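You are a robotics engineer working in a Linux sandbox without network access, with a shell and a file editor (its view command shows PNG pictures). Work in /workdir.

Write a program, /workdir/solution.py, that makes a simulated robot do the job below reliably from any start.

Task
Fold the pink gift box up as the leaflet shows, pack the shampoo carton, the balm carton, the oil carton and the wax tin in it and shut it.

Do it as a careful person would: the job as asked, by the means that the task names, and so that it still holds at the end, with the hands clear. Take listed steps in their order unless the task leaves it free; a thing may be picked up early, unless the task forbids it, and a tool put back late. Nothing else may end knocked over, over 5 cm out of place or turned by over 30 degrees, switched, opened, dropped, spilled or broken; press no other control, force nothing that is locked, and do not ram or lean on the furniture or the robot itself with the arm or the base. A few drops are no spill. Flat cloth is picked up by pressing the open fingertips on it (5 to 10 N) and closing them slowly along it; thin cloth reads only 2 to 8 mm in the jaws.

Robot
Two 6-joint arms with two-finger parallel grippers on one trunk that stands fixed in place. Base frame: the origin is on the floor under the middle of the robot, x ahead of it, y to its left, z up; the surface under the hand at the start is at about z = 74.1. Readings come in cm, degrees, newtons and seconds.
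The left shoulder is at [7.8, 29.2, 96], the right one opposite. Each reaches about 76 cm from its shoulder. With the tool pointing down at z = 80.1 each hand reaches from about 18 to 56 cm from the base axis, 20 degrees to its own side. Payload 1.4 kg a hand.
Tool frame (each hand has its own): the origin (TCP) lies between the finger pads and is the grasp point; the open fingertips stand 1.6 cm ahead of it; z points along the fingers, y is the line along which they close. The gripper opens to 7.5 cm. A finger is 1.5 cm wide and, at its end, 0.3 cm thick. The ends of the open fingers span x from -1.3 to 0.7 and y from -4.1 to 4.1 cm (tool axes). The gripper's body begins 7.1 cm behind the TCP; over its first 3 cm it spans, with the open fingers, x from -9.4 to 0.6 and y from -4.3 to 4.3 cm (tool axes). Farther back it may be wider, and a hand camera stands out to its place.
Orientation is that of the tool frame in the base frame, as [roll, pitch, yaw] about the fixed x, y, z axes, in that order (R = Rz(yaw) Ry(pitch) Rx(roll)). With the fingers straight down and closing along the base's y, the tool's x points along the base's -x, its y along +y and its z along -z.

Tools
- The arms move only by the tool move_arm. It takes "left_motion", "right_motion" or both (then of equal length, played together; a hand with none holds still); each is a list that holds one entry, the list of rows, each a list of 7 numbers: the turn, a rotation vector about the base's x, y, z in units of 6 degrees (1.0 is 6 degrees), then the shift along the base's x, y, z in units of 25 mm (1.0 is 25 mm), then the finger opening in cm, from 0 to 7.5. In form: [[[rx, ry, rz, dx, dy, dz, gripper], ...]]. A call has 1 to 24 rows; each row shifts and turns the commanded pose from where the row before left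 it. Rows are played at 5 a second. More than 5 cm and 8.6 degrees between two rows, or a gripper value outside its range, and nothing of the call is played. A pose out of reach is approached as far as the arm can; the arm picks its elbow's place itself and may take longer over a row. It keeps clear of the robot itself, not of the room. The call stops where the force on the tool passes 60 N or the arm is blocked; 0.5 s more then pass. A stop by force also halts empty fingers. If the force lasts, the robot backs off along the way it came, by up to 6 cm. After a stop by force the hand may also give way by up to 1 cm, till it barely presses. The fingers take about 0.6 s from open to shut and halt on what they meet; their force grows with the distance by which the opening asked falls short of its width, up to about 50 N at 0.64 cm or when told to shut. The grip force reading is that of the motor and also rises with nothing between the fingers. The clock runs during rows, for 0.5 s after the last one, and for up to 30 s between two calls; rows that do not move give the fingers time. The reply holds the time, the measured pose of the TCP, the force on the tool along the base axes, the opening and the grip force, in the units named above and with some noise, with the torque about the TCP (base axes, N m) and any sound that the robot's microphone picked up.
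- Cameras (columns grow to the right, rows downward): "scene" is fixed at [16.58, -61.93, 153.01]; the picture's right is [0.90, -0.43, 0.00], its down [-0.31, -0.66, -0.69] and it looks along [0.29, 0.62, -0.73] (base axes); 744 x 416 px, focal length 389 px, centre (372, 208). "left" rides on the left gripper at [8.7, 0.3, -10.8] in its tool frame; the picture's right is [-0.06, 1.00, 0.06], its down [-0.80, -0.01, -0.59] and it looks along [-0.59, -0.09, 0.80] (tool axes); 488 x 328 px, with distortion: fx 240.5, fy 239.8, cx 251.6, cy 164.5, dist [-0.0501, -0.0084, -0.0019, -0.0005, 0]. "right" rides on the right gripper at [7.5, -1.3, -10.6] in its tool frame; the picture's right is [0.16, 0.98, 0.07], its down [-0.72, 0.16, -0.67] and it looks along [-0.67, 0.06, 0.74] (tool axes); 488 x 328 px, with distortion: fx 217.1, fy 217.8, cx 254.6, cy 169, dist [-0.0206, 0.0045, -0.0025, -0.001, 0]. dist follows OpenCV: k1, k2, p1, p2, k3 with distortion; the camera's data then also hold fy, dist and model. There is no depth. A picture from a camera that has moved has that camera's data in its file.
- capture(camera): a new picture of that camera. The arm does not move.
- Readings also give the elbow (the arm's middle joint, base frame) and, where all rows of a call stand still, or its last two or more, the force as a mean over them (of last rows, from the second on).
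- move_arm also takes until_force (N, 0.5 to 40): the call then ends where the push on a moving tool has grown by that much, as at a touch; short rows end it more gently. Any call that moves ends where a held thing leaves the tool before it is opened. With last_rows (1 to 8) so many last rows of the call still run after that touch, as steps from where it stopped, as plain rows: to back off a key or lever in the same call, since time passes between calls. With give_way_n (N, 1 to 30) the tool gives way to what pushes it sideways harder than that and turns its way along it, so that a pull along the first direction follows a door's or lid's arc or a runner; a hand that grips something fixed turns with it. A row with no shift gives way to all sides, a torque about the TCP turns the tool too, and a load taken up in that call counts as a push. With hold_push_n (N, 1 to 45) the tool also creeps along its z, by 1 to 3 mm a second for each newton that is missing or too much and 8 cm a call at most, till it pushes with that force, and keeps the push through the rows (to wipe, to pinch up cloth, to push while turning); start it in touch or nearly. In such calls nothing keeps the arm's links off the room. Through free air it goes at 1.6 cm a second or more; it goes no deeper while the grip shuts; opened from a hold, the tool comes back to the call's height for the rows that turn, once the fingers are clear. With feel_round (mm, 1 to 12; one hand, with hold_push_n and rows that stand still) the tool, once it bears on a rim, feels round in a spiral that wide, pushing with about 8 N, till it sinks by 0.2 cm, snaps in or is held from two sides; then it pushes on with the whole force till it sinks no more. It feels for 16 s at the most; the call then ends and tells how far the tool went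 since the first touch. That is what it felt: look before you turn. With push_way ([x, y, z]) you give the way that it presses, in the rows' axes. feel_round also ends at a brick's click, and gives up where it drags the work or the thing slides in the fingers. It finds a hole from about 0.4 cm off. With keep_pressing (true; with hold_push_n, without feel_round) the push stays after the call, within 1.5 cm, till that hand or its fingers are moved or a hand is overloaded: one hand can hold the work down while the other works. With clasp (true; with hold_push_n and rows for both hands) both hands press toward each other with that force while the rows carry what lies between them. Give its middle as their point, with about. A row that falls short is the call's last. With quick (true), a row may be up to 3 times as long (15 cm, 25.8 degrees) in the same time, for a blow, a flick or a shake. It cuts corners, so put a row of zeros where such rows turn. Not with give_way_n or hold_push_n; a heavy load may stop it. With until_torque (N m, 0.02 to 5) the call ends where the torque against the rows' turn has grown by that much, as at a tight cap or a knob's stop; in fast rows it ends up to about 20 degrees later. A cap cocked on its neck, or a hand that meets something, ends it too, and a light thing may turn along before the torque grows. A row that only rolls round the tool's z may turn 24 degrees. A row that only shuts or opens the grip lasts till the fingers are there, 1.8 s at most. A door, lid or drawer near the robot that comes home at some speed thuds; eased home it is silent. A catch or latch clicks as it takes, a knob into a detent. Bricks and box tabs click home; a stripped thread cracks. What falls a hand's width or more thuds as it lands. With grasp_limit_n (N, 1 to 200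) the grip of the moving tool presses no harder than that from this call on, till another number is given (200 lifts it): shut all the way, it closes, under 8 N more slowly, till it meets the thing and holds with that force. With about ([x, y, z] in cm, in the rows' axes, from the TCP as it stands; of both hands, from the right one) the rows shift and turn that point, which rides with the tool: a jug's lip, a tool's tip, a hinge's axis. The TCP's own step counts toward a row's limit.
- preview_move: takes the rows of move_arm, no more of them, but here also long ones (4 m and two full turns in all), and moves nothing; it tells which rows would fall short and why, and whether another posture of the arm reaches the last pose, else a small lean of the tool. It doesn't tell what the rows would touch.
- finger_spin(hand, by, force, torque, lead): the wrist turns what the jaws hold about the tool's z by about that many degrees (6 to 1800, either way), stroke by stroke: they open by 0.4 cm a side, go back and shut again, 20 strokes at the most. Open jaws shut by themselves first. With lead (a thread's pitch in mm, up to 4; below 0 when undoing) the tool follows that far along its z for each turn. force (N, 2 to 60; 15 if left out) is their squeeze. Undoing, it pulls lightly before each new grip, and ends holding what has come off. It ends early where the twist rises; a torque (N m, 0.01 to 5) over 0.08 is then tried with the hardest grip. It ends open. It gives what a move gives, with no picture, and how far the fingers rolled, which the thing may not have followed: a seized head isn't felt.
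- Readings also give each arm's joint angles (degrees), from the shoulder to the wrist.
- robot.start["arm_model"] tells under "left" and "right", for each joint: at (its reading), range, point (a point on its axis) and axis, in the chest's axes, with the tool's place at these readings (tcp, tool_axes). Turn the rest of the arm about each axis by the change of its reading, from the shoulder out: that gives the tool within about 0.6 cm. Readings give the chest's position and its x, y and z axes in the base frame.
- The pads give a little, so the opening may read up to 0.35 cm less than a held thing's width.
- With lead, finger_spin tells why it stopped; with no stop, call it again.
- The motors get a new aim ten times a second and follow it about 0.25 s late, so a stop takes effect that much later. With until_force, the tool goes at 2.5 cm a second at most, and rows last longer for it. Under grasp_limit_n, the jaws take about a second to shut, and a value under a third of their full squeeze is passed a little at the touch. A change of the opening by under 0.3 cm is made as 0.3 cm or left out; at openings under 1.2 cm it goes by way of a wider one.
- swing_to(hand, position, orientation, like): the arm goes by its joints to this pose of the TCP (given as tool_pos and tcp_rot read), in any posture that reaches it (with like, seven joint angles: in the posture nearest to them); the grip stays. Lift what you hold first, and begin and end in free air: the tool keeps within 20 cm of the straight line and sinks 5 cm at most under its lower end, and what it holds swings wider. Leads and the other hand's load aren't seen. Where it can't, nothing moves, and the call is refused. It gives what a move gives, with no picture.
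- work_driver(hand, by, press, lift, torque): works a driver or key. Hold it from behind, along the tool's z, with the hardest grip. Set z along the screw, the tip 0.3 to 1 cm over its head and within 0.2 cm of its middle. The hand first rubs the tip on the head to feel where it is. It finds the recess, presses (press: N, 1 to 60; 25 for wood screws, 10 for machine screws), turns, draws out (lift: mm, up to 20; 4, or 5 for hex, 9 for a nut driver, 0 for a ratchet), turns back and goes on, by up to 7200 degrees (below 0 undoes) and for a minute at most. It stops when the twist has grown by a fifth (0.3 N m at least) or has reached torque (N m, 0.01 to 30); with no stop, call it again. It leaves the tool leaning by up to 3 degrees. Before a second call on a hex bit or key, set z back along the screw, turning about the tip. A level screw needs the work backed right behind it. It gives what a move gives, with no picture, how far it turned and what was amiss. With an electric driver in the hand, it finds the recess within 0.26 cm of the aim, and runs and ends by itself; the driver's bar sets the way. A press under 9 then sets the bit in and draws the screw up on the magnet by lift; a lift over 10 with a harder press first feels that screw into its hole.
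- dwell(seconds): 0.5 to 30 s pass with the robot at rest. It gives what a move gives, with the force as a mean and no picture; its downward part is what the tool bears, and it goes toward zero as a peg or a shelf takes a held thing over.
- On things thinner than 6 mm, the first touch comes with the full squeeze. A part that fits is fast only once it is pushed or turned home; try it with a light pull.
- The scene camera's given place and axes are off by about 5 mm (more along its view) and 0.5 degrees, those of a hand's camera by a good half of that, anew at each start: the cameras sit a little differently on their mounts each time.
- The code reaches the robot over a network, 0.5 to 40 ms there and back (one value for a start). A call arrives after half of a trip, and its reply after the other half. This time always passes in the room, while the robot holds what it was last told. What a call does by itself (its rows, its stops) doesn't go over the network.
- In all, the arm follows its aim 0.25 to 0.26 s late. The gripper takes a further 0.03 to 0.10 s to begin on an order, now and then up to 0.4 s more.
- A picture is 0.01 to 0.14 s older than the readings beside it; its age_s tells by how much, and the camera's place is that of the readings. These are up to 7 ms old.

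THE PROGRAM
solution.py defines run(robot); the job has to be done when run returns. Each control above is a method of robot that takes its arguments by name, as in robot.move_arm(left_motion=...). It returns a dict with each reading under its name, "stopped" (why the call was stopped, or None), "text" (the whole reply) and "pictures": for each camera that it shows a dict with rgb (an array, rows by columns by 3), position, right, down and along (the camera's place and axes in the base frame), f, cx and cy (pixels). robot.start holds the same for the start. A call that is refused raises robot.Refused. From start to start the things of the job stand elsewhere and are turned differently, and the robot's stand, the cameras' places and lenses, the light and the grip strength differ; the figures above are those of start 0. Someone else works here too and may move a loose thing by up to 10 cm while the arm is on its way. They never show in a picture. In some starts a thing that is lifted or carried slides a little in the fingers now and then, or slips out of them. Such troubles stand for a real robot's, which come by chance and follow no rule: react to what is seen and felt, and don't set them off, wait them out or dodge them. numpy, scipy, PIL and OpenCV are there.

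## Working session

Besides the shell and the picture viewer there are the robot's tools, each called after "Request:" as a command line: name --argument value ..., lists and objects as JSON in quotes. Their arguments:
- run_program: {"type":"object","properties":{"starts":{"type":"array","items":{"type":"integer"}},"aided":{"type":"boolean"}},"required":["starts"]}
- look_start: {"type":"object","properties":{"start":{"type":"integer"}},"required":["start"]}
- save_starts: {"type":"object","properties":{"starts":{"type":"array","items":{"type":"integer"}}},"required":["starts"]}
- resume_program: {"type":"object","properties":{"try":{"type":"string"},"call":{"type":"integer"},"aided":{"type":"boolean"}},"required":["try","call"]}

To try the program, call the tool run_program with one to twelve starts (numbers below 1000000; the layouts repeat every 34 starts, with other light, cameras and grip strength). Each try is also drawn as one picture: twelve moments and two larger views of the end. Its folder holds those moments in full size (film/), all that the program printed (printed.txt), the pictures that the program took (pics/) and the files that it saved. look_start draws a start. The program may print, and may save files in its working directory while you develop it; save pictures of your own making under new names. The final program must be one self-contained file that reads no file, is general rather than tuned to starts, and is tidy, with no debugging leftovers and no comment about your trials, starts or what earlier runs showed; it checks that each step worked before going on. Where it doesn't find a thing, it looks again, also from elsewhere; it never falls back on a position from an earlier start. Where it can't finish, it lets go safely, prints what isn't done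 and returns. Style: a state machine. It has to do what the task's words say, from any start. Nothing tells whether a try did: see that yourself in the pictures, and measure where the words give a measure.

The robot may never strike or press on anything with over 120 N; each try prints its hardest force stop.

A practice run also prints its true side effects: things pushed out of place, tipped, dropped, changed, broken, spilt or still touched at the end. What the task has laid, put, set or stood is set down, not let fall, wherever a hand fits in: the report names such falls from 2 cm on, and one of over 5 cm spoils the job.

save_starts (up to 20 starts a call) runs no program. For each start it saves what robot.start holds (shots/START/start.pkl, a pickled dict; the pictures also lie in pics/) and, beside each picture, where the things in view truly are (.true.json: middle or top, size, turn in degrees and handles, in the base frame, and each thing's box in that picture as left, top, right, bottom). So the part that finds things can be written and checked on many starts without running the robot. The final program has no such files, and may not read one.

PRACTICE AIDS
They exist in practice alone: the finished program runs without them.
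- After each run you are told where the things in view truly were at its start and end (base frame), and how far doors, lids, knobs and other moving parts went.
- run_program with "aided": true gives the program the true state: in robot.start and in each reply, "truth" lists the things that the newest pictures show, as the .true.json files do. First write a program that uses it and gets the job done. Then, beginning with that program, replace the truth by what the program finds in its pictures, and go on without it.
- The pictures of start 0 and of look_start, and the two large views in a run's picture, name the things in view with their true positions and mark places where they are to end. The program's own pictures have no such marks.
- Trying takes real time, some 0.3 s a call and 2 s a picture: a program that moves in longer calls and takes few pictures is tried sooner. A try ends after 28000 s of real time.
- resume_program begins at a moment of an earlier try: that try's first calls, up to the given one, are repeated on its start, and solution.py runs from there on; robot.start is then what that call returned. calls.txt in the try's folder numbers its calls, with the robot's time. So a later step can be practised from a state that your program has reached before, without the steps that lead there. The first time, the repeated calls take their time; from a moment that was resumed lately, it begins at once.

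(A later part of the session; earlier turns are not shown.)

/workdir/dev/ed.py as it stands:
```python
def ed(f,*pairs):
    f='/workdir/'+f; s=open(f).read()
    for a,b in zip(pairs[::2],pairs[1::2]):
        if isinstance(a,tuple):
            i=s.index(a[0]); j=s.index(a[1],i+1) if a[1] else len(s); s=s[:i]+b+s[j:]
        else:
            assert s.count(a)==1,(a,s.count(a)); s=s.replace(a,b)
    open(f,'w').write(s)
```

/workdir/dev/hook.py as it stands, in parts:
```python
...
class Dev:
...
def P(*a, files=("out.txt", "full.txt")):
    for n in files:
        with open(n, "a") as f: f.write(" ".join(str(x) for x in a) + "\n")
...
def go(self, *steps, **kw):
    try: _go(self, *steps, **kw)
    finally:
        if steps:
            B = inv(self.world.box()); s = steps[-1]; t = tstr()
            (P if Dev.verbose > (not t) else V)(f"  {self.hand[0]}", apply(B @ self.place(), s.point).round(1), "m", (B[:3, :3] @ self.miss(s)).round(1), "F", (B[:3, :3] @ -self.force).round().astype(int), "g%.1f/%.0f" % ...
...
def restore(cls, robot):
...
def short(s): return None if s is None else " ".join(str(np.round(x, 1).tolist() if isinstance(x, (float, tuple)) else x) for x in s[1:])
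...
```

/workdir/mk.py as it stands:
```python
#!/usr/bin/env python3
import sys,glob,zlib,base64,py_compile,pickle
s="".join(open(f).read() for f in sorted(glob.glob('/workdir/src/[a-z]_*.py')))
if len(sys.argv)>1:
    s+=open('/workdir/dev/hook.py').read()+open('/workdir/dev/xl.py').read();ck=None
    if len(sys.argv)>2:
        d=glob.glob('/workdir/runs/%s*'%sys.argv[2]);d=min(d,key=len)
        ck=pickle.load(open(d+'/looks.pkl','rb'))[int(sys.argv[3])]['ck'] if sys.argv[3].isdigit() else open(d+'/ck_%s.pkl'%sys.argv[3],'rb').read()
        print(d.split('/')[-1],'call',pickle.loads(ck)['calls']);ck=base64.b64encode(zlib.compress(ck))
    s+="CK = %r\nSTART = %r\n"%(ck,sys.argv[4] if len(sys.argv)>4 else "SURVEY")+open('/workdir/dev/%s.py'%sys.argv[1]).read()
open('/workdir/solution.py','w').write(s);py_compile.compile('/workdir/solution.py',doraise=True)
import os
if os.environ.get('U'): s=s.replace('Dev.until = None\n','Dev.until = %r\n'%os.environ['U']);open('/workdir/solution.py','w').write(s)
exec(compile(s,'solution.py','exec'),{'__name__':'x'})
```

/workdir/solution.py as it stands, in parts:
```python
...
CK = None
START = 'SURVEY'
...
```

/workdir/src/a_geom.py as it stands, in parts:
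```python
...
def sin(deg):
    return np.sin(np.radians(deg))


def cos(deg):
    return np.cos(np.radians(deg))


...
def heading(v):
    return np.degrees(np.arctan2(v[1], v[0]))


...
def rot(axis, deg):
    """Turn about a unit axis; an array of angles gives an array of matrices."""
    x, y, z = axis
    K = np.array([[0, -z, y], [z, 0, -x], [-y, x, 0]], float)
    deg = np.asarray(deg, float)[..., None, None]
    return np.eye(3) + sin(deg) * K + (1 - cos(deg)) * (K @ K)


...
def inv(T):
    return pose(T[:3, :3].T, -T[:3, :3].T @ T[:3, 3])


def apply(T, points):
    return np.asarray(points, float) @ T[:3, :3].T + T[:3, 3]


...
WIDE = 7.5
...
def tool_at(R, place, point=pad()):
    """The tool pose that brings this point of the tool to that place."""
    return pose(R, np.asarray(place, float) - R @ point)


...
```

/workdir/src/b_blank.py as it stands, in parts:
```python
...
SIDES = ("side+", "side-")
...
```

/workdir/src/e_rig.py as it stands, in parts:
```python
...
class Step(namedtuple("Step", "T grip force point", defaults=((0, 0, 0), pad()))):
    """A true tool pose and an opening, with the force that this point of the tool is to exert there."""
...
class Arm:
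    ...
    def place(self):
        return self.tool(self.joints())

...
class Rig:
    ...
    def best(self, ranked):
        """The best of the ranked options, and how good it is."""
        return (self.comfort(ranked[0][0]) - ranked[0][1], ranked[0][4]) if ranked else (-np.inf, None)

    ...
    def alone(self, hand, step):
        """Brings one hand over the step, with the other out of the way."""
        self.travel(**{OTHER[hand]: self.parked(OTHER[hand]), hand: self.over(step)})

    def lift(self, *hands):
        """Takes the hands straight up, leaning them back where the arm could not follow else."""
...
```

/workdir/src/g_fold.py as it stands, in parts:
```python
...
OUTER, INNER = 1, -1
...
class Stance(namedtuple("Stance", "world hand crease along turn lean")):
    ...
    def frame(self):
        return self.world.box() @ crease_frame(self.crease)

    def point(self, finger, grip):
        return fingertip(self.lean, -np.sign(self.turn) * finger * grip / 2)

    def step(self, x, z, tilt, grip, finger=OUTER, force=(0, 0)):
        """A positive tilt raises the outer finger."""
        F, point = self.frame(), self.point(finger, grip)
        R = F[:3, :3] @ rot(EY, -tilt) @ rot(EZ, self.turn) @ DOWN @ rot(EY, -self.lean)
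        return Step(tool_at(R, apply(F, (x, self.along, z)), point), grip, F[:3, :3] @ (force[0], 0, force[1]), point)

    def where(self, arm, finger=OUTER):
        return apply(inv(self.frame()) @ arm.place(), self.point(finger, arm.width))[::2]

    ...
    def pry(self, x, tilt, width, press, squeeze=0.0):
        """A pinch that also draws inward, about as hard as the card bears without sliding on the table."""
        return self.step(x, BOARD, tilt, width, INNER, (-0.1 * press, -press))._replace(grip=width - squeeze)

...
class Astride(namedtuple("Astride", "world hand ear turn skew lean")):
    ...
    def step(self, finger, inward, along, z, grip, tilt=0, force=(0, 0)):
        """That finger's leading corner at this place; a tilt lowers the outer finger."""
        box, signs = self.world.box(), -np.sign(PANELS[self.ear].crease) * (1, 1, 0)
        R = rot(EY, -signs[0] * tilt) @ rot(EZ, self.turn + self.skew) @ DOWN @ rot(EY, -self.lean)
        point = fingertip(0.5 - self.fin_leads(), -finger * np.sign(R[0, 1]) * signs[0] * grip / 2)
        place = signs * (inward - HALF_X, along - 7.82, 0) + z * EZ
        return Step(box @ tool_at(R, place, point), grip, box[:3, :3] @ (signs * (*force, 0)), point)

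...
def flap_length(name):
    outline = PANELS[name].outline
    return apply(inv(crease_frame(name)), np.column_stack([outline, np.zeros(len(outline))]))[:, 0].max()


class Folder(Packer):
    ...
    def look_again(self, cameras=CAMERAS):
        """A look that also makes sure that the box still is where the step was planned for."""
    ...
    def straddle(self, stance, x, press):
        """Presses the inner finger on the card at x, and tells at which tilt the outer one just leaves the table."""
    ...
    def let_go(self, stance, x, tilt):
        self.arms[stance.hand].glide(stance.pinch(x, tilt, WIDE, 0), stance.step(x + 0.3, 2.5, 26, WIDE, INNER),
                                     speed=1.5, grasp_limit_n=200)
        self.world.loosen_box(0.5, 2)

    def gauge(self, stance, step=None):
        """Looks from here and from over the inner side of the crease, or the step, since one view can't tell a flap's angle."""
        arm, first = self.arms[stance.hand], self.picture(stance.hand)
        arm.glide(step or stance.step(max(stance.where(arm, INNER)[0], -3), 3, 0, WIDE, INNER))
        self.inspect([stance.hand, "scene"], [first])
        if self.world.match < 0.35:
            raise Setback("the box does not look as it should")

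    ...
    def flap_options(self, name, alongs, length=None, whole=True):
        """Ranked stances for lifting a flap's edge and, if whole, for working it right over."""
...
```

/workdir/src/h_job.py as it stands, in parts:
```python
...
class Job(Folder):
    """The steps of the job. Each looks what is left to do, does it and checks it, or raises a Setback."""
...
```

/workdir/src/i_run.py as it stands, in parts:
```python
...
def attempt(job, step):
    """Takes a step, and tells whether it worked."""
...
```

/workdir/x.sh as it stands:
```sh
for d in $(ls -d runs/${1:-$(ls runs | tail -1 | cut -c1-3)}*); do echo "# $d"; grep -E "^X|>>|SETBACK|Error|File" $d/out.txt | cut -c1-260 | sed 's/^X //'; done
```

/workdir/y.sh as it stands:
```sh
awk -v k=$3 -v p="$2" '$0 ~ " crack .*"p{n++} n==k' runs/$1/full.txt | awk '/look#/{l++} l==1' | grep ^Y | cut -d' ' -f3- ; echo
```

```bash
cd /workdir && ./y.sh 097_start6 side- 1 | head -n -3;  ./y.sh 097_start15 side.\ 6 1 | head -n -3; ./y.sh 097_start19 wing- 1 | head -n -3; ./y.sh 097_start15 'wing-' 1 | head -n -4;  ./y.sh 097_start6 'wing-' 1 | head -n -4
```

```text
t-1.5 i-1.79,-0.05 o5.67,-0.25 g7.5/0 a0.0
t-0.9 i-1.80,-0.14 o5.69,-0.26 g7.5/0 a0.0
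t-0.7 i-1.88,-0.16 o5.61,-0.25 g7.5/0 a0.0
t-0.2 i-1.93,-0.18 o5.53,-0.21 g7.5/0 a0.0
t0.2 i-1.99,-0.15 o5.47,-0.12 g7.5/0 a0.0
t1.0 i-1.97,-0.17 o5.49,-0.04 g7.5/0 a0.0
t-1.1 i-2.01,-0.14 o5.48,-0.28 g7.5/0 a0.0
t-1.2 i-1.74,-0.15 o4.87,-0.29 g6.6/14 a0.3
t-2.2 i-1.34,-0.04 o4.98,-0.28 g6.3/0 a0.0
t0.2 i-1.10,-0.13 o4.88,-0.11 g6.0/11 a2.1
t3.5 i-1.18,-0.15 o4.76,0.22 g6.0/10 a6.3
t7.3 i-1.27,-0.02 o4.60,0.74 g5.9/8 a10.7
t11.5 i-1.28,0.06 o3.93,1.12 g5.3/0 a0.0
t15.2 i-1.31,0.07 o3.44,1.37 g4.9/0 a0.0
t-3.2 i-2.61,0.16 o4.77,-0.26 g7.4/0 a0.0
t-2.4 i-2.64,0.05 o4.74,-0.26 g7.4/0 a0.0
t-2.2 i-2.67,0.03 o4.80,-0.26 g7.5/0 a0.0
t-2.1 i-2.68,0.00 o4.80,-0.27 g7.5/0 a0.0
t-1.2 i-2.82,0.02 o4.67,-0.14 g7.5/0 a0.0
t-0.4 i-2.82,0.06 o4.67,0.01 g7.5/0 a0.0
t-2.7 i-2.73,0.05 o4.72,-0.30 g7.5/0 a0.0
t-2.3 i-2.63,0.04 o4.46,-0.25 g7.1/6 a0.0
t-4.4 i-2.23,0.24 o4.68,-0.29 g6.9/0 a0.0
t0.0 i-2.04,0.02 o4.42,0.03 g6.5/9 a3.3
t3.3 i-2.11,0.00 o4.25,0.37 g6.4/11 a7.6
t6.5 i-2.09,0.02 o3.60,0.67 g5.7/0 a0.0
t9.4 i-2.11,0.03 o2.84,0.84 g5.0/0 a0.0
t13.6 i-2.09,0.13 o2.79,1.31 g5.0/0 a0.0
t-1.8 i-2.90,0.07 o4.52,-0.16 g7.4/0 a0.0
t-0.8 i-2.84,-0.05 o4.58,-0.16 g7.4/0 a0.1
t-0.6 i-2.90,-0.08 o4.57,-0.15 g7.5/0 a0.2
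t-0.2 i-2.89,-0.07 o4.58,-0.09 g7.5/0 a0.2
t0.8 i-2.92,-0.05 o4.55,0.06 g7.5/0 a0.2
t-0.9 i-2.81,-0.05 o4.66,-0.16 g7.5/0 a0.2
t-0.8 i-2.72,-0.05 o4.55,-0.15 g7.3/5 a0.2
t-2.4 i-2.49,0.14 o4.62,-0.16 g7.1/0 a0.2
t0.1 i-2.12,-0.07 o4.50,-0.06 g6.6/9 a1.6
t3.8 i-2.12,-0.05 o4.45,0.38 g6.6/7 a7.5
t7.8 i-2.23,-0.02 o3.55,0.77 g5.8/0 a0.5
t10.2 i-2.20,-0.00 o2.80,0.90 g5.1/0 a0.5
t13.4 i-2.14,0.01 o2.04,1.00 g4.3/0 a0.5
t-3.5 i-2.88,0.36 o4.53,-0.10 g7.4/0 a0.0
t-1.7 i-2.91,0.14 o4.54,-0.08 g7.5/0 a0.0
t-1.4 i-2.90,0.09 o4.56,-0.10 g7.5/0 a0.0
t-1.4 i-3.13,0.19 o4.32,0.00 g7.5/0 a0.1
t-0.6 i-3.19,0.16 o4.30,0.08 g7.5/0 a0.1
t-1.6 i-2.96,0.16 o4.53,-0.04 g7.5/0 a0.1
t-1.5 i-2.91,0.08 o4.19,-0.10 g7.1/7 a0.1
t-3.7 i-2.70,0.36 o4.23,-0.09 g6.9/0 a-0.0
t-0.5 i-2.25,0.17 o3.99,0.11 g6.2/0 a0.1
t2.8 i-2.24,0.25 o3.93,0.56 g6.2/12 a5.5
t7.1 i-2.32,0.39 o3.18,1.07 g5.5/0 a1.1
t10.3 i-2.34,0.54 o2.35,1.39 g4.8/0 a1.1
t-3.2 i-2.73,0.02 o4.72,-0.40 g7.5/0 a0.0
t-1.8 i-2.73,-0.15 o4.72,-0.39 g7.5/0 a0.0
t-1.1 i-2.71,-0.27 o4.75,-0.42 g7.5/0 a0.0
t-0.6 i-2.69,-0.30 o4.77,-0.37 g7.5/0 a0.1
t0.3 i-2.76,-0.30 o4.70,-0.27 g7.5/0 a0.1
t1.2 i-2.74,-0.31 o4.71,-0.15 g7.5/0 a0.1
t-1.1 i-2.80,-0.19 o4.69,-0.33 g7.5/0 a0.1
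t-1.0 i-2.61,-0.32 o4.25,-0.43 g6.9/5 a0.1
t-3.4 i-2.52,-0.02 o4.19,-0.42 g6.7/0 a0.0
t0.4 i-1.82,-0.27 o4.23,-0.23 g6.0/0 a0.1
t2.6 i-2.10,-0.12 o3.28,0.13 g5.4/0 a0.1
t6.1 i-2.19,0.09 o2.54,0.60 g4.8/0 a0.1
t8.9 i-2.21,0.24 o1.77,0.86 g4.0/0 a0.1
```

```bash
cd /workdir && grep -n "^STICTION\|^GEAR" src/a_geom.py; cat > dev/x3.py <<'E'
def crack(self, stance, length, top, mode):
    arm, press = self.arms[stance.hand], 34
    x = length - 7.1
    level = self.straddle(stance, x, press)
    Dev.s = stance
    arm.go(stance.pry(x, level - 0.3, WIDE, press))
    arm.go(stance.pry(x, level - 0.3, 7, press, 0.8), rest=3, grasp_limit_n=0.36 * press)
    edge = stance.where(arm)[0]
    for tilts in np.linspace(level + 0.5, top, 20).reshape(-1, 2):
        width = max(arm.width, length + 0.8)
        xs = edge - length + np.sqrt(length ** 2 - np.minimum(width * sin(tilts - level), 0.8 * length) ** 2) - width * cos(tilts)
        arm.go(*[stance.pry(x, tilt, width, press, 0.6) for x, tilt in zip(xs, tilts)])
        if tilts[0] > 3 and Dev.ang[stance.crease] < 2: break
    Dev.s = None
    arm.go(stance.pry(stance.where(arm, INNER)[0], tilts[1], min(arm.width + 1, WIDE), 0.8 * press))
    self.let_go(stance, stance.where(arm, INNER)[0], tilts[1])
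def main(robot):
    Dev.cheat = False; Dev.verbose = 0; Dev.maxfails = 1; Dev.until = None
    job = restore(Job, robot) if CK else Job(robot)
    if not CK: attempt(job, Job.survey)
    for name in START.split(","):
        ease, s = job.best(job.flap_options(name, (0, -3, 3, -6, 6) if name in SIDES else (0, -2, 2), whole=False))
        job.alone(s.hand, s.step(flap_length(name) - 7, 0, 0, WIDE, INNER)); job.look_again()
        job.slips = 0; job.doubts = {name: (0, 60)}
        for mode in (0,):
            P("X", short(s), mode)
            crack(job, s, flap_length(name), 20, mode); job.gauge(s)
            if Dev.ang[name] > 6: break
        job.lift(s.hand)
Dev.s = None
_go2 = Arm.go
def go2(self, *steps, **kw):
    _go2(self, *steps, **kw)
    s = Dev.s
    if s:
        T = inv(s.frame()) @ self.place(); i, o = [apply(T, s.point(f, self.width)) for f in (INNER, OUTER)]
        P("X i%.2f,%.2f o%.2f,%.2f,%.2f l%.1f g%.1f/%.0f a%.1f" % (*i[:2], *o, np.degrees(np.arcsin(T[2, 0])), self.width, self.squeeze, Dev.ang[s.crease]), " ".join("%.1f" % v for v in self.aim - self.read))
Arm.go = go2
E
./mk.py x3 097_start15 survey side+,side-,wing+
```

```text
107:STICTION = np.array([0.12, 0.38, 0.28, 0.22, 0.2, 0.22])           # how far a joint trails its command
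108:GEAR_GIVE = 0.07                                                   # unread give, as a share of the read one
097_start15 call 24
```

Request:
resume_program --try "097_start15" --call 24 --aided true

```text
start 15: the program ran to its end; ended at 134 s after 95 calls; force stops 0; side effects: none; picture: runs/098_start15/film.png
truly, at the start (base frame, cm): pink gift box middle [43.2, 0.6, 73.3], turned 1.0 degrees; shampoo carton middle [47.1, 37.3, 74.3], turned 18.0 degrees; pink gift box inside top [43.2, 0.7, 73.5], turned 1.0 degrees; balm carton middle [61.7, -30.0, 74.3], turned 77.0 degrees; oil carton middle [29.0, -41.9, 74.3], turned 81.0 degrees; wax tin middle [27.2, 32.5, 74.3], turned -140.0 degrees; pink gift box left lid wing middle [32.3, 21.2, 73.3], turned to 0.0 degrees (shut 90.0, open 0.0); pink gift box lid middle [42.9, 21.1, 73.3], turned to 0.0 degrees (shut 90.0, open 0.0); pink gift box left back ear middle [31.5, 10.8, 73.3], turned to 0.0 degrees (shut 90.0, open 0.0); pink gift box back wall middle [43.0, 11.1, 73.3], turned to -0.0 degrees (shut 90.0, open 0.0); pink gift box left front ear middle [31.9, -10.4, 73.3], turned to -0.0 degrees (shut 90.0, open 0.0); pink gift box lid flap middle [42.7, 30.6, 73.3], turned to 0.0 degrees (shut 90.0, open 0.0); pink gift box wall top middle [43.5, -12.6, 73.3], turned to -0.0 degrees (shut 90.0, open 0.0); pink gift box inner wall middle [43.5, -15.3, 73.3], turned to 0.0 degrees (shut 90.0, open 0.0); pink gift box front wall middle [43.4, -10.0, 73.3], turned to -0.0 degrees (shut 90.0, open 0.0); pink gift box left side middle [31.7, 0.4, 73.3], turned to 0.0 degrees (shut 90.0, open 0.0)
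truly, at the end (base frame, cm): pink gift box middle [43.3, 0.6, 73.3], turned 1.0 degrees; pink gift box inside top [43.3, 0.7, 73.5], turned 1.0 degrees; balm carton middle [61.7, -30.0, 74.3], turned 77.0 degrees; oil carton middle [29.0, -41.9, 74.3], turned 81.0 degrees; wax tin middle [27.2, 32.5, 74.3], turned -140.0 degrees; pink gift box right lid wing middle [53.4, 21.6, 73.5], turned to 5.6 degrees (shut 90.0, open 0.0); pink gift box lid middle [42.9, 21.1, 73.3], turned to 0.0 degrees (shut 90.0, open 0.0); pink gift box right back ear middle [54.6, 11.2, 73.3], turned to 0.0 degrees (shut 90.0, open 0.0); pink gift box lid flap middle [42.7, 30.6, 73.3], turned to 0.1 degrees (shut 90.0, open 0.0); pink gift box back wall middle [43.1, 11.1, 73.3], turned to -0.1 degrees (shut 90.0, open 0.0); pink gift box left lid wing middle [32.4, 21.2, 73.3], turned to 0.0 degrees (shut 90.0, open 0.0); pink gift box right side middle [54.8, 0.8, 73.3], turned to 0.0 degrees (shut 90.0, open 0.0); pink gift box left back ear middle [31.6, 10.8, 73.7], turned to 0.0 degrees (shut 90.0, open 0.0); pink gift box inner wall middle [43.5, -15.3, 73.3], turned to -0.0 degrees (shut 90.0, open 0.0); leaflet middle [76.1, 2.4, 86.4], turned -87.0 degrees; pink gift box left front ear middle [32.0, -10.4, 73.7], turned to 0.0 degrees (shut 90.0, open 0.0)
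truly, parts that move: pink gift box left lid wing turns from 90 (shut) to 0 (open) degrees: 0 at the start, 0 to 0 on the way, 0 at the end; pink gift box lid turns from 90 (shut) to 0 (open) degrees: 0 at the start, 0 to 0.1 on the way, 0 at the end; pink gift box left back ear turns from 90 (shut) to 0 (open) degrees: 0 at the start, 0 to 0 on the way, 0 at the end; pink gift box back wall turns from 90 (shut) to 0 (open) degrees: -0 at the start, -0.1 to -0 on the way, -0.1 at the end; pink gift box left front ear turns from 90 (shut) to 0 (open) degrees: -0 at the start, -0 to -0 on the way, 0 at the end; pink gift box lid flap turns from 90 (shut) to 0 (open) degrees: 0 at the start, 0 to 0.1 on the way, 0.1 at the end; pink gift box wall top turns from 90 (shut) to 0 (open) degrees: -0 at the start, -0 to -0 on the way, -0 at the end; pink gift box inner wall turns from 90 (shut) to 0 (open) degrees: 0 at the start, 0 to 0 on the way, -0 at the end
```

```bash
cd /workdir && ./x.sh
```

```text
# runs/098_start15
left side+ 6 90 -12 0
i-2.63,6.57 o4.82,6.27,-0.30 l9.2 g7.5/0 a0.0 -0.6 -0.7 -0.3 -0.7 -3.8 1.9
i-2.50,6.50 o4.59,6.26,-0.31 l9.3 g7.1/13 a0.0 -0.6 -0.5 -0.8 0.1 -3.9 1.5
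i-2.60,6.36 o4.50,6.10,-0.10 l9.8 g7.1/12 a2.6 -0.5 -1.1 0.2 -0.8 -3.3 1.8
i-2.70,6.31 o4.36,6.04,0.19 l10.5 g7.1/11 a6.2 -0.3 -1.0 0.0 -0.8 -2.4 2.0
i-2.75,6.34 o4.30,6.07,0.43 l11.1 g7.1/10 a8.5 -0.1 -1.2 0.2 -1.2 -1.6 2.2
i-2.75,6.29 o3.73,6.19,0.51 l11.2 g6.5/0 a0.0 -0.0 -1.4 0.4 -2.2 -1.1 1.0
left side- 0 90 4 0
i-2.04,-0.10 o5.45,-0.06,0.10 l-4.3 g7.5/0 a0.0 0.3 -0.4 -0.5 -0.2 1.6 -0.1
i-2.00,-0.08 o4.93,-0.06,0.05 l-3.9 g6.9/16 a0.4 0.0 -0.7 -0.1 -0.4 1.0 -0.2
i-2.04,-0.08 o4.90,-0.06,0.16 l-3.5 g6.9/16 a1.5 -0.1 -0.9 -0.1 0.1 -0.1 -0.2
i-2.06,-0.06 o4.88,-0.04,0.39 l-3.2 g6.9/15 a4.2 -0.3 -0.8 -0.2 0.4 -0.7 -0.4
i-2.16,-0.00 o4.77,0.03,0.76 l-3.7 g6.9/14 a7.9 -0.1 -0.5 -0.4 0.8 -0.4 -0.3
i-2.13,-0.05 o4.75,-0.01,0.97 l-3.4 g6.9/14 a10.8 -0.3 -0.5 -0.5 1.0 -0.9 -0.5
i-2.17,-0.02 o4.64,0.02,1.32 l-3.4 g6.9/12 a14.7 -0.2 -0.7 -0.0 0.6 -0.7 -0.3
i-2.14,-0.05 o4.60,-0.01,1.57 l-3.0 g6.8/9 a17.8 -0.3 -0.8 0.1 0.5 -1.0 -0.4
i-2.13,-0.04 o4.53,0.01,1.83 l-3.0 g6.8/7 a20.9 -0.3 -0.6 -0.1 0.8 -1.2 -0.5
i-2.16,-0.07 o4.35,-0.02,2.16 l-3.2 g6.8/12 a25.1 -0.0 -0.8 0.2 0.5 -0.7 -0.2
i-2.13,-0.09 o4.30,-0.03,2.39 l-2.8 g6.7/10 a28.0 -0.3 -0.7 0.2 0.7 -1.2 -0.4
i-2.20,-0.10 o4.09,-0.05,2.67 l-2.8 g6.7/11 a31.4 -0.2 -0.6 0.1 0.9 -1.3 -0.4
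left wing+ 0 -90 -3 0
i-3.69,-0.11 o3.72,0.03,-0.33 l3.2 g7.4/0 a0.1 -0.2 -0.8 -0.9 0.7 0.5 -1.2
i-3.50,-0.16 o3.50,-0.01,-0.34 l3.1 g7.0/16 a0.0 -0.2 -0.9 -0.7 1.0 0.5 -1.3
i-3.52,-0.32 o3.46,-0.21,-0.07 l2.4 g7.0/15 a3.7 -0.1 -1.0 -0.4 1.0 1.0 -1.0
i-3.48,-0.35 o3.46,-0.23,0.16 l1.9 g6.9/14 a7.2 0.1 -1.1 -0.0 0.5 1.6 -0.9
i-3.48,-0.36 o3.45,-0.25,0.42 l1.2 g6.9/12 a11.1 0.3 -1.0 -0.2 0.5 2.3 -0.6
i-3.47,-0.37 o3.40,-0.26,0.74 l1.2 g6.9/10 a15.4 0.3 -0.9 -0.4 0.7 2.1 -0.7
i-3.45,-0.40 o3.33,-0.31,1.03 l1.2 g6.8/8 a19.4 0.2 -0.9 -0.3 0.5 2.2 -0.6
i-3.54,-0.36 o3.13,-0.28,1.27 l1.4 g6.8/12 a23.0 0.2 -1.0 -0.2 -0.0 2.1 -0.6
i-3.59,-0.37 o2.41,-0.30,1.37 l1.5 g6.1/0 a5.6 0.1 -0.8 -0.8 -0.1 2.1 -0.7
i-3.55,-0.35 o1.64,-0.29,1.25 l1.7 g5.3/0 a5.6 -0.1 -0.8 -0.8 -1.7 2.2 -1.1
i-3.55,-0.30 o0.98,-0.26,1.13 l2.0 g4.7/0 a5.6 -0.3 -0.5 -1.0 -3.5 2.4 -1.2
i-3.52,-0.18 o0.25,-0.15,0.98 l2.5 g3.9/0 a5.6 -0.5 -0.3 -0.9 -5.7 2.4 -1.5
```

```bash
cd /workdir && python3 - <<'E'
exec(open('dev/ed.py').read())
ed('dev/x3.py', ('    edge = stance.where(arm)[0]','def main'), '''    low = stance.where(arm)[1]
    for _ in range(14):
        F, point, T = stance.frame()[:3, :3], stance.point(INNER, arm.width), arm.place()
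        arm.go(*[Step(tool_at(rot(F[:, 1], -t) @ T[:3, :3], apply(T, point), point), max(arm.width - 0.5, length), F @ (-0.1 * press, 0, -press), point) for t in (0.3, 1.5, 2.7)])
        if stance.where(arm)[1] > low + length * sin(32) or _ > 2 and Dev.ang[stance.crease] < 2: break
    Dev.s = None; tilt = heading(stance.where(arm) - stance.where(arm, INNER))
    arm.go(stance.pry(stance.where(arm, INNER)[0], tilt, min(arm.width + 1, WIDE), 0.8 * press))
    self.let_go(stance, stance.where(arm, INNER)[0], tilt)
''', '0.36 * press','0.42 * press', ''', " ".join("%.1f" % v for v in self.aim - self.read)''', ''', " ".join("%.1f" % v for v in (self.aim - self.read)[3:])''')
E
./mk.py x3 097_start15 survey side+,wing+
```

```text
097_start15 call 24
```

Request:
resume_program --try "097_start15" --call 24 --aided true

```text
start 15: the program ran to its end; ended at 102 s after 59 calls; force stops 0; side effects: none; picture: runs/099_start15/film.png
truly, at the start (base frame, cm): pink gift box middle [43.2, 0.6, 73.3], turned 1.0 degrees; shampoo carton middle [47.1, 37.3, 74.3], turned 18.0 degrees; pink gift box inside top [43.2, 0.7, 73.5], turned 1.0 degrees; balm carton middle [61.7, -30.0, 74.3], turned 77.0 degrees; oil carton middle [29.0, -41.9, 74.3], turned 81.0 degrees; wax tin middle [27.2, 32.5, 74.3], turned -140.0 degrees; pink gift box left lid wing middle [32.3, 21.2, 73.3], turned to 0.0 degrees (shut 90.0, open 0.0); pink gift box lid middle [42.9, 21.1, 73.3], turned to 0.0 degrees (shut 90.0, open 0.0); pink gift box left back ear middle [31.5, 10.8, 73.3], turned to 0.0 degrees (shut 90.0, open 0.0); pink gift box back wall middle [43.0, 11.1, 73.3], turned to -0.0 degrees (shut 90.0, open 0.0); pink gift box left front ear middle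 [31.9, -10.4, 73.3], turned to -0.0 degrees (shut 90.0, open 0.0); pink gift box lid flap middle [42.7, 30.6, 73.3], turned to 0.0 degrees (shut 90.0, open 0.0); pink gift box wall top middle [43.5, -12.6, 73.3], turned to -0.0 degrees (shut 90.0, open 0.0); pink gift box inner wall middle [43.5, -15.3, 73.3], turned to 0.0 degrees (shut 90.0, open 0.0); pink gift box front wall middle [43.4, -10.0, 73.3], turned to -0.0 degrees (shut 90.0, open 0.0); pink gift box left side middle [31.7, 0.4, 73.3], turned to 0.0 degrees (shut 90.0, open 0.0)
truly, at the end (base frame, cm): pink gift box middle [43.2, 0.6, 73.3], turned 1.0 degrees; pink gift box inside top [43.2, 0.7, 73.5], turned 1.0 degrees; balm carton middle [61.7, -30.0, 74.3], turned 77.0 degrees; oil carton middle [29.0, -41.9, 74.3], turned 81.0 degrees; wax tin middle [27.2, 32.5, 74.3], turned -140.0 degrees; pink gift box right lid wing middle [53.3, 21.6, 73.6], turned to 10.4 degrees (shut 90.0, open 0.0); pink gift box lid middle [42.9, 21.1, 73.3], turned to 0.0 degrees (shut 90.0, open 0.0); pink gift box right back ear middle [54.5, 11.2, 73.3], turned to 0.0 degrees (shut 90.0, open 0.0); pink gift box lid flap middle [42.7, 30.6, 73.3], turned to 0.1 degrees (shut 90.0, open 0.0); pink gift box back wall middle [43.0, 11.1, 73.3], turned to -0.1 degrees (shut 90.0, open 0.0); pink gift box left lid wing middle [32.4, 21.2, 73.3], turned to 0.0 degrees (shut 90.0, open 0.0); pink gift box right side middle [54.7, 0.8, 73.3], turned to 0.0 degrees (shut 90.0, open 0.0); pink gift box left back ear middle [31.6, 10.8, 73.3], turned to 0.0 degrees (shut 90.0, open 0.0); pink gift box inner wall middle [43.5, -15.3, 73.3], turned to 0.0 degrees (shut 90.0, open 0.0); leaflet middle [76.1, 2.4, 86.4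], turned -87.0 degrees; pink gift box left front ear middle [31.9, -10.4, 73.3], turned to -0.0 degrees (shut 90.0, open 0.0)
truly, parts that move: pink gift box left lid wing turns from 90 (shut) to 0 (open) degrees: 0 at the start, 0 to 0 on the way, 0 at the end; pink gift box lid turns from 90 (shut) to 0 (open) degrees: 0 at the start, 0 to 0 on the way, 0 at the end; pink gift box left back ear turns from 90 (shut) to 0 (open) degrees: 0 at the start, 0 to 0 on the way, 0 at the end; pink gift box back wall turns from 90 (shut) to 0 (open) degrees: -0 at the start, -0.1 to -0 on the way, -0.1 at the end; pink gift box left front ear turns from 90 (shut) to 0 (open) degrees: -0 at the start, -0 to -0 on the way, -0 at the end; pink gift box lid flap turns from 90 (shut) to 0 (open) degrees: 0 at the start, 0 to 0.1 on the way, 0.1 at the end; pink gift box wall top turns from 90 (shut) to 0 (open) degrees: -0 at the start, -0 to -0 on the way, -0 at the end; pink gift box inner wall turns from 90 (shut) to 0 (open) degrees: 0 at the start, 0 to 0 on the way, 0 at the end
```

```bash
cd /workdir && ./x.sh; ./mk.py x3 097_start6 survey side-,wing-
```

```text
# runs/099_start15
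left side+ 6 90 -12 0
i-2.55,6.42 o4.90,6.28,-0.31 l9.7 g7.5/0 a0.0 -0.4 -3.3 0.9
i-2.52,6.42 o4.61,6.24,-0.27 l9.5 g7.1/10 a0.0 -0.1 -3.6 1.1
i-2.69,6.27 o4.34,6.06,0.01 l10.0 g7.0/16 a3.1 -0.4 -0.4 0.3
i-2.72,6.25 o4.28,6.04,0.33 l9.8 g7.0/15 a7.1 -0.5 -1.0 0.1
i-2.72,6.21 o4.23,6.01,0.59 l10.2 g7.0/13 a9.2 -0.9 -0.3 0.2
i-2.72,6.24 o3.57,6.05,0.73 l9.9 g6.3/0 a0.0 -1.3 -0.7 0.2
left wing+ 0 -90 -3 0
i-3.41,-0.22 o3.91,-0.02,-0.26 l3.2 g7.3/0 a0.1 1.3 0.4 -1.7
i-3.43,-0.32 o3.44,-0.14,-0.27 l3.0 g6.9/16 a0.3 1.6 0.5 -1.7
i-3.42,-0.46 o3.43,-0.31,0.03 l2.3 g6.8/15 a4.8 0.4 1.0 0.1
i-3.41,-0.52 o3.41,-0.37,0.35 l1.7 g6.8/13 a9.4 0.3 1.0 0.0
i-3.40,-0.48 o3.35,-0.33,0.68 l1.4 g6.8/11 a14.4 0.5 0.7 -0.0
i-3.38,-0.49 o3.30,-0.35,0.96 l1.0 g6.8/10 a18.5 -0.6 0.9 0.0
i-3.47,-0.49 o3.11,-0.35,1.24 l0.8 g6.7/15 a23.1 -0.4 0.8 -0.1
i-3.46,-0.48 o3.00,-0.34,1.50 l0.6 g6.6/10 a27.4 -0.8 0.7 -0.1
i-3.45,-0.55 o2.85,-0.41,1.77 l0.5 g6.5/15 a31.8 -0.8 0.7 -0.3
097_start6 call 24
```

Request:
resume_program --try "097_start6" --call 24 --aided true

```text
start 6: the program ran to its end; ended at 92 s after 57 calls; force stops 0; side effects: none; picture: runs/100_start6/film.png
truly, at the start (base frame, cm): pink gift box middle [50.7, 5.0, 74.1], turned 0.0 degrees; shampoo carton middle [42.9, 43.4, 75.0], turned 44.0 degrees; pink gift box inside top [50.7, 5.2, 74.3], turned 0.0 degrees; balm carton middle [38.0, -36.3, 75.1], turned -124.0 degrees; oil carton middle [59.1, -35.0, 75.1], turned 164.0 degrees; wax tin middle [32.5, -5.3, 75.1], turned -33.0 degrees; pink gift box left back ear middle [39.2, 15.5, 74.1], turned to 0.0 degrees (shut 90.0, open 0.0); pink gift box left side middle [39.2, 5.0, 74.1], turned to 0.0 degrees (shut 90.0, open 0.0); pink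 gift box left lid wing middle [40.2, 25.8, 74.1], turned to 0.0 degrees (shut 90.0, open 0.0); pink gift box back wall middle [50.7, 15.6, 74.1], turned to -0.0 degrees (shut 90.0, open 0.0); pink gift box left front ear middle [39.2, -5.7, 74.1], turned to -0.0 degrees (shut 90.0, open 0.0); pink gift box lid middle [50.7, 25.6, 74.1], turned to 0.0 degrees (shut 90.0, open 0.0); pink gift box inner wall middle [50.7, -10.8, 74.1], turned to 0.0 degrees (shut 90.0, open 0.0); pink gift box front wall middle [50.7, -5.5, 74.1], turned to -0.0 degrees (shut 90.0, open 0.0); pink gift box wall top middle [50.7, -8.2, 74.1], turned to -0.0 degrees (shut 90.0, open 0.0); pink gift box lid flap middle [50.6, 35.1, 74.1], turned to 0.0 degrees (shut 90.0, open 0.0)
truly, at the end (base frame, cm): pink gift box middle [50.6, 5.0, 74.1], turned 0.0 degrees; shampoo carton middle [42.9, 43.4, 75.0], turned 44.0 degrees; pink gift box inside top [50.6, 5.2, 74.3], turned 0.0 degrees; balm carton middle [38.0, -36.3, 75.1], turned -124.0 degrees; oil carton middle [59.1, -35.0, 75.1], turned 164.0 degrees; wax tin middle [32.5, -5.3, 75.1], turned -33.0 degrees; pink gift box left lid wing middle [40.0, 25.8, 74.1], turned to 0.2 degrees (shut 90.0, open 0.0); pink gift box lid middle [50.6, 25.5, 74.1], turned to 0.1 degrees (shut 90.0, open 0.0); pink gift box left back ear middle [39.1, 15.5, 74.1], turned to 0.0 degrees (shut 90.0, open 0.0); pink gift box lid flap middle [50.5, 35.1, 74.1], turned to 0.1 degrees (shut 90.0, open 0.0); pink gift box back wall middle [50.6, 15.5, 74.1], turned to -0.1 degrees (shut 90.0, open 0.0); pink gift box right lid wing middle [61.1, 25.9, 74.1], turned to 0.0 degrees (shut 90.0, open 0.0); pink gift box left side middle [39.1, 5.0,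 74.1], turned to 0.0 degrees (shut 90.0, open 0.0); pink gift box right back ear middle [62.1, 15.5, 74.1], turned to 0.0 degrees (shut 90.0, open 0.0); pink gift box right side middle [62.1, 5.0, 74.1], turned to 0.0 degrees (shut 90.0, open 0.0); pink gift box left front ear middle [39.1, -5.8, 74.1], turned to 0.0 degrees (shut 90.0, open 0.0)
truly, parts that move: pink gift box left back ear turns from 90 (shut) to 0 (open) degrees: 0 at the start, 0 to 0 on the way, 0 at the end; pink gift box left side turns from 90 (shut) to 0 (open) degrees: 0 at the start, 0 to 11.1 on the way, 0 at the end; pink gift box left lid wing turns from 90 (shut) to 0 (open) degrees: 0 at the start, 0 to 11.2 on the way, 0.2 at the end; pink gift box back wall turns from 90 (shut) to 0 (open) degrees: -0 at the start, -0.1 to -0 on the way, -0.1 at the end; pink gift box left front ear turns from 90 (shut) to 0 (open) degrees: -0 at the start, -0 to -0 on the way, 0 at the end; pink gift box lid turns from 90 (shut) to 0 (open) degrees: 0 at the start, 0 to 0.1 on the way, 0.1 at the end; pink gift box inner wall turns from 90 (shut) to 0 (open) degrees: 0 at the start, 0 to 0 on the way, -0 at the end; pink gift box front wall turns from 90 (shut) to 0 (open) degrees: -0 at the start, -0 to -0 on the way, 0 at the end
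```

```bash
cd /workdir && ./x.sh
```

```text
# runs/100_start6
left side- -3 90 12 0
i-2.16,-3.24 o5.33,-3.25,-0.29 l-11.7 g7.5/0 a0.0 -0.4 0.4 0.2
i-2.04,-3.27 o4.92,-3.29,-0.24 l-11.4 g7.0/13 a0.7 -1.4 0.5 0.3
i-2.11,-3.28 o4.82,-3.31,0.04 l-10.6 g6.9/12 a4.2 -0.1 -0.7 -0.1
i-2.11,-3.30 o4.80,-3.33,0.34 l-9.8 g6.9/12 a7.7 0.0 -0.7 -0.2
i-2.12,-3.30 o4.73,-3.33,0.63 l-8.8 g6.9/10 a11.1 -0.1 -0.7 -0.1
i-2.10,-3.34 o4.47,-3.40,0.88 l-8.2 g6.7/0 a0.0 0.5 -0.6 0.3
left wing- 0 -90 4 0
i-2.95,-0.19 o4.53,-0.13,-0.43 l-4.4 g7.5/0 a0.1 -0.4 -0.8 -0.4
i-2.66,-0.29 o4.27,-0.22,-0.39 l-4.4 g6.9/13 a1.0 -1.0 -0.8 -0.3
i-2.76,-0.37 o4.16,-0.29,-0.04 l-4.3 g6.9/12 a6.1 0.0 -0.4 -0.0
i-2.73,-0.34 o4.13,-0.27,0.30 l-4.3 g6.9/10 a11.2 0.1 -0.4 -0.1
i-2.78,-0.32 o3.47,-0.25,0.52 l-4.3 g6.3/0 a0.1 1.1 -0.4 -0.1
i-2.92,-0.34 o2.92,-0.27,0.75 l-4.4 g5.9/0 a0.2 1.4 -0.5 -0.2
```

```bash
cd /workdir && python3 - <<'E'
exec(open('dev/ed.py').read())
ed('dev/x3.py', '    x = length - 7.1\n', '    x = length - 7.1; stance = stance._replace(turn=stance.turn * (1 - np.sign(stance.lean) / 18))\n',
'        arm.go(*[Step(', '        grip = arm.width - 0.3 if abs(arm.width - 0.3 - arm.grip) > 0.31 else arm.grip - 0.31; arm.grip = grip\n        arm.go(*[Step(', 'max(arm.width - 0.5, length)', 'grip',
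''', " ".join("%.1f" % v for v in (self.aim - self.read)[3:])''','')
E
./mk.py x3 097_start15 survey side+
```

```text
097_start15 call 24
```

Request:
resume_program --try "097_start15" --call 24 --aided true

```text
start 15: the program ran to its end; ended at 73 s after 34 calls; force stops 0; side effects: none; picture: runs/101_start15/film.png
truly, at the start (base frame, cm): pink gift box middle [43.2, 0.6, 73.3], turned 1.0 degrees; shampoo carton middle [47.1, 37.3, 74.3], turned 18.0 degrees; pink gift box inside top [43.2, 0.7, 73.5], turned 1.0 degrees; balm carton middle [61.7, -30.0, 74.3], turned 77.0 degrees; oil carton middle [29.0, -41.9, 74.3], turned 81.0 degrees; wax tin middle [27.2, 32.5, 74.3], turned -140.0 degrees; pink gift box left lid wing middle [32.3, 21.2, 73.3], turned to 0.0 degrees (shut 90.0, open 0.0); pink gift box lid middle [42.9, 21.1, 73.3], turned to 0.0 degrees (shut 90.0, open 0.0); pink gift box left back ear middle [31.5, 10.8, 73.3], turned to 0.0 degrees (shut 90.0, open 0.0); pink gift box back wall middle [43.0, 11.1, 73.3], turned to -0.0 degrees (shut 90.0, open 0.0); pink gift box left front ear middle [31.9, -10.4, 73.3], turned to -0.0 degrees (shut 90.0, open 0.0); pink gift box lid flap middle [42.7, 30.6, 73.3], turned to 0.0 degrees (shut 90.0, open 0.0); pink gift box wall top middle [43.5, -12.6, 73.3], turned to -0.0 degrees (shut 90.0, open 0.0); pink gift box inner wall middle [43.5, -15.3, 73.3], turned to 0.0 degrees (shut 90.0, open 0.0); pink gift box front wall middle [43.4, -10.0, 73.3], turned to -0.0 degrees (shut 90.0, open 0.0); pink gift box left side middle [31.7, 0.4, 73.3], turned to 0.0 degrees (shut 90.0, open 0.0)
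truly, at the end (base frame, cm): pink gift box middle [43.2, 0.6, 73.3], turned 1.0 degrees; shampoo carton middle [47.1, 37.3, 74.3], turned 18.0 degrees; pink gift box inside top [43.2, 0.7, 73.5], turned 1.0 degrees; balm carton middle [61.7, -30.0, 74.3], turned 77.0 degrees; oil carton middle [29.0, -41.9, 74.3], turned 81.0 degrees; wax tin middle [27.2, 32.5, 74.3], turned -140.0 degrees; pink gift box right back ear middle [54.5, 11.2, 73.8], turned to 0.0 degrees (shut 90.0, open 0.0); pink gift box right side middle [54.7, 0.8, 73.8], turned to 12.8 degrees (shut 90.0, open 0.0); pink gift box back wall middle [43.0, 11.1, 73.3], turned to 0.0 degrees (shut 90.0, open 0.0); pink gift box right lid wing middle [53.3, 21.6, 73.3], turned to 0.0 degrees (shut 90.0, open 0.0); pink gift box right front ear middle [54.9, -10.0, 73.8], turned to 0.0 degrees (shut 90.0, open 0.0); pink gift box lid middle [42.8, 21.1, 73.3], turned to -0.0 degrees (shut 90.0, open 0.0); pink gift box front wall middle [43.4, -10.0, 73.3], turned to -0.0 degrees (shut 90.0, open 0.0); leaflet middle [76.1, 2.4, 86.4], turned -87.0 degrees; pink gift box wall top middle [43.5, -12.7, 73.3], turned to -0.0 degrees (shut 90.0, open 0.0); pink gift box left back ear middle [31.5, 10.8, 73.3], turned to 0.0 degrees (shut 90.0, open 0.0)
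truly, parts that move: pink gift box left lid wing turns from 90 (shut) to 0 (open) degrees: 0 at the start, 0 to 0 on the way, 0 at the end; pink gift box lid turns from 90 (shut) to 0 (open) degrees: 0 at the start, 0 to 0 on the way, -0 at the end; pink gift box left back ear turns from 90 (shut) to 0 (open) degrees: 0 at the start, 0 to 0 on the way, 0 at the end; pink gift box back wall turns from 90 (shut) to 0 (open) degrees: -0 at the start, -0 to -0 on the way, 0 at the end; pink gift box left front ear turns from 90 (shut) to 0 (open) degrees: -0 at the start, -0 to -0 on the way, -0 at the end; pink gift box lid flap turns from 90 (shut) to 0 (open) degrees: 0 at the start, 0 to 0 on the way, 0 at the end; pink gift box wall top turns from 90 (shut) to 0 (open) degrees: -0 at the start, -0 to -0 on the way, -0 at the end; pink gift box inner wall turns from 90 (shut) to 0 (open) degrees: 0 at the start, 0 to 0 on the way, 0 at the end
```

```bash
cd /workdir && ./x.sh; ./mk.py x3 097_start6 survey side-,wing-
```

```text
# runs/101_start15
left side+ 6 90 -12 0
i-2.74,6.44 o4.73,6.84,-0.31 l8.6 g7.5/0 a0.0
i-2.67,6.39 o4.67,6.76,-0.26 l8.7 g7.4/10 a0.0
i-2.89,6.20 o4.34,6.53,-0.06 l9.4 g7.2/3 a2.9
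i-2.90,6.19 o4.26,6.51,0.26 l9.5 g7.2/15 a6.7
i-2.91,6.18 o4.24,6.50,0.50 l10.3 g7.2/14 a9.7
i-2.90,6.21 o4.19,6.54,0.74 l10.5 g7.1/13 a13.1
i-2.90,6.19 o4.13,6.52,1.00 l11.2 g7.1/11 a16.1
i-2.92,6.21 o4.07,6.55,1.23 l12.0 g7.1/9 a19.2
i-2.91,6.22 o3.97,6.56,1.48 l12.1 g7.0/14 a22.7
i-2.92,6.22 o3.84,6.55,1.71 l12.1 g7.0/12 a26.2
i-2.91,6.22 o3.74,6.56,1.96 l12.8 g6.9/9 a29.5
i-2.87,6.23 o3.59,6.56,2.23 l12.9 g6.8/12 a32.8
i-2.87,6.19 o3.48,6.53,2.47 l12.9 g6.8/9 a35.7
097_start6 call 24
```

Request:
resume_program --try "097_start6" --call 24 --aided true

```text
start 6: the program ran to its end; ended at 92 s after 55 calls; force stops 0; side effects: none; picture: runs/102_start6/film.png
truly, at the start (base frame, cm): pink gift box middle [50.7, 5.0, 74.1], turned 0.0 degrees; shampoo carton middle [42.9, 43.4, 75.0], turned 44.0 degrees; pink gift box inside top [50.7, 5.2, 74.3], turned 0.0 degrees; balm carton middle [38.0, -36.3, 75.1], turned -124.0 degrees; oil carton middle [59.1, -35.0, 75.1], turned 164.0 degrees; wax tin middle [32.5, -5.3, 75.1], turned -33.0 degrees; pink gift box left back ear middle [39.2, 15.5, 74.1], turned to 0.0 degrees (shut 90.0, open 0.0); pink gift box left side middle [39.2, 5.0, 74.1], turned to 0.0 degrees (shut 90.0, open 0.0); pink gift box left lid wing middle [40.2, 25.8, 74.1], turned to 0.0 degrees (shut 90.0, open 0.0); pink gift box back wall middle [50.7, 15.6, 74.1], turned to -0.0 degrees (shut 90.0, open 0.0); pink gift box left front ear middle [39.2, -5.7, 74.1], turned to -0.0 degrees (shut 90.0, open 0.0); pink gift box lid middle [50.7, 25.6, 74.1], turned to 0.0 degrees (shut 90.0, open 0.0); pink gift box inner wall middle [50.7, -10.8, 74.1], turned to 0.0 degrees (shut 90.0, open 0.0); pink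 gift box front wall middle [50.7, -5.5, 74.1], turned to -0.0 degrees (shut 90.0, open 0.0); pink gift box wall top middle [50.7, -8.2, 74.1], turned to -0.0 degrees (shut 90.0, open 0.0); pink gift box lid flap middle [50.6, 35.1, 74.1], turned to 0.0 degrees (shut 90.0, open 0.0)
truly, at the end (base frame, cm): pink gift box middle [50.6, 5.0, 74.1], turned 0.0 degrees; shampoo carton middle [42.9, 43.4, 75.0], turned 44.0 degrees; pink gift box inside top [50.6, 5.2, 74.3], turned 0.0 degrees; balm carton middle [38.0, -36.3, 75.1], turned -124.0 degrees; oil carton middle [59.1, -35.0, 75.1], turned 164.0 degrees; wax tin middle [32.5, -5.3, 75.1], turned -33.0 degrees; pink gift box left lid wing middle [40.0, 25.8, 74.1], turned to 0.5 degrees (shut 90.0, open 0.0); pink gift box lid middle [50.5, 25.5, 74.1], turned to 0.1 degrees (shut 90.0, open 0.0); pink gift box left back ear middle [39.0, 15.4, 74.1], turned to 0.1 degrees (shut 90.0, open 0.0); pink gift box lid flap middle [50.5, 35.1, 74.1], turned to 0.1 degrees (shut 90.0, open 0.0); pink gift box back wall middle [50.5, 15.5, 74.1], turned to -0.1 degrees (shut 90.0, open 0.0); pink gift box right lid wing middle [61.0, 25.9, 74.1], turned to 0.2 degrees (shut 90.0, open 0.0); pink gift box left side middle [39.0, 5.0, 74.1], turned to 0.0 degrees (shut 90.0, open 0.0); pink gift box right back ear middle [62.0, 15.5, 74.1], turned to 0.0 degrees (shut 90.0, open 0.0); pink gift box right side middle [62.1, 5.0, 74.1], turned to 0.0 degrees (shut 90.0, open 0.0); pink gift box left front ear middle [39.1, -5.8, 74.1], turned to 0.0 degrees (shut 90.0, open 0.0)
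truly, parts that move: pink gift box left back ear turns from 90 (shut) to 0 (open) degrees: 0 at the start, 0 to 0.1 on the way, 0.1 at the end; pink gift box left side turns from 90 (shut) to 0 (open) degrees: 0 at the start, 0 to 8.3 on the way, 0 at the end; pink gift box left lid wing turns from 90 (shut) to 0 (open) degrees: 0 at the start, 0 to 9.3 on the way, 0.5 at the end; pink gift box back wall turns from 90 (shut) to 0 (open) degrees: -0 at the start, -0.1 to -0 on the way, -0.1 at the end; pink gift box left front ear turns from 90 (shut) to 0 (open) degrees: -0 at the start, -0 to -0 on the way, 0 at the end; pink gift box lid turns from 90 (shut) to 0 (open) degrees: 0 at the start, 0 to 0.1 on the way, 0.1 at the end; pink gift box inner wall turns from 90 (shut) to 0 (open) degrees: 0 at the start, 0 to 0 on the way, 0 at the end; pink gift box front wall turns from 90 (shut) to 0 (open) degrees: -0 at the start, -0 to -0 on the way, 0 at the end
```

```bash
cd /workdir && ./x.sh
```

```text
# runs/102_start6
left side- -3 90 12 0
i-2.11,-3.28 o5.36,-3.88,-0.30 l-12.2 g7.5/0 a0.0
i-1.86,-3.30 o5.05,-3.86,-0.24 l-11.9 g6.9/14 a0.6
i-1.95,-3.30 o4.95,-3.86,0.04 l-11.2 g6.9/13 a4.5
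i-1.95,-3.33 o4.90,-3.88,0.33 l-10.5 g6.9/12 a8.3
i-1.96,-3.35 o3.94,-3.82,0.53 l-10.7 g6.0/0 a0.0
i-1.94,-3.37 o3.53,-3.82,0.77 l-10.3 g5.6/0 a0.0
left wing- 0 -90 4 0
i-2.85,-0.20 o4.56,0.59,-0.39 l-3.5 g7.5/0 a0.1
i-2.57,-0.21 o4.35,0.53,-0.39 l-3.5 g7.0/14 a0.3
i-2.66,-0.31 o4.23,0.45,-0.10 l-3.9 g6.9/13 a5.3
i-2.70,-0.37 o4.13,0.39,0.29 l-4.2 g6.9/11 a9.3
i-2.66,-0.37 o3.24,0.32,0.47 l-4.1 g6.0/0 a0.5
i-2.80,-0.29 o2.72,0.39,0.73 l-3.9 g5.6/0 a0.5
```

```bash
cd /workdir && python3 - <<'E'
exec(open('dev/ed.py').read())
ed('dev/x3.py', ('    arm.go(stance.pry(x, level - 0.3, 7','    Dev.s = None; tilt'), '''    arm.go(stance.pry(x, level - 0.3, 7, press, 0.8), rest=3, grasp_limit_n=8)
    def pry(turns, finger=INNER, **kw):
        F, point, T = stance.frame()[:3, :3], stance.point(finger, arm.width), arm.place()
        grip = arm.width - 0.3 if abs(arm.width - 0.3 - arm.grip) > 0.31 else arm.grip - 0.31; arm.grip = grip
        arm.go(*[Step(tool_at(rot(F[:, 1], -t) @ T[:3, :3], apply(T, point), point), grip, F @ (-0.1 * press, 0, -press), point) for t in turns], **kw)
    pry([-1.5], grasp_limit_n=5)
    low = stance.where(arm)[1]
    pry([0.3, 1.0], grasp_limit_n=8)
    for _ in range(14):
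        pry((0.3, 1.5, 2.7), grasp_limit_n=14 + _ * 0.1)
        if stance.where(arm)[1] > low + length * sin(28) or _ > 0 and Dev.ang[stance.crease] < 2: break
''', 'for mode in (0,)', 'for mode in (0, 1)')
E
./mk.py x3 097_start6 survey side-,wing-
```

```text
097_start6 call 24
```

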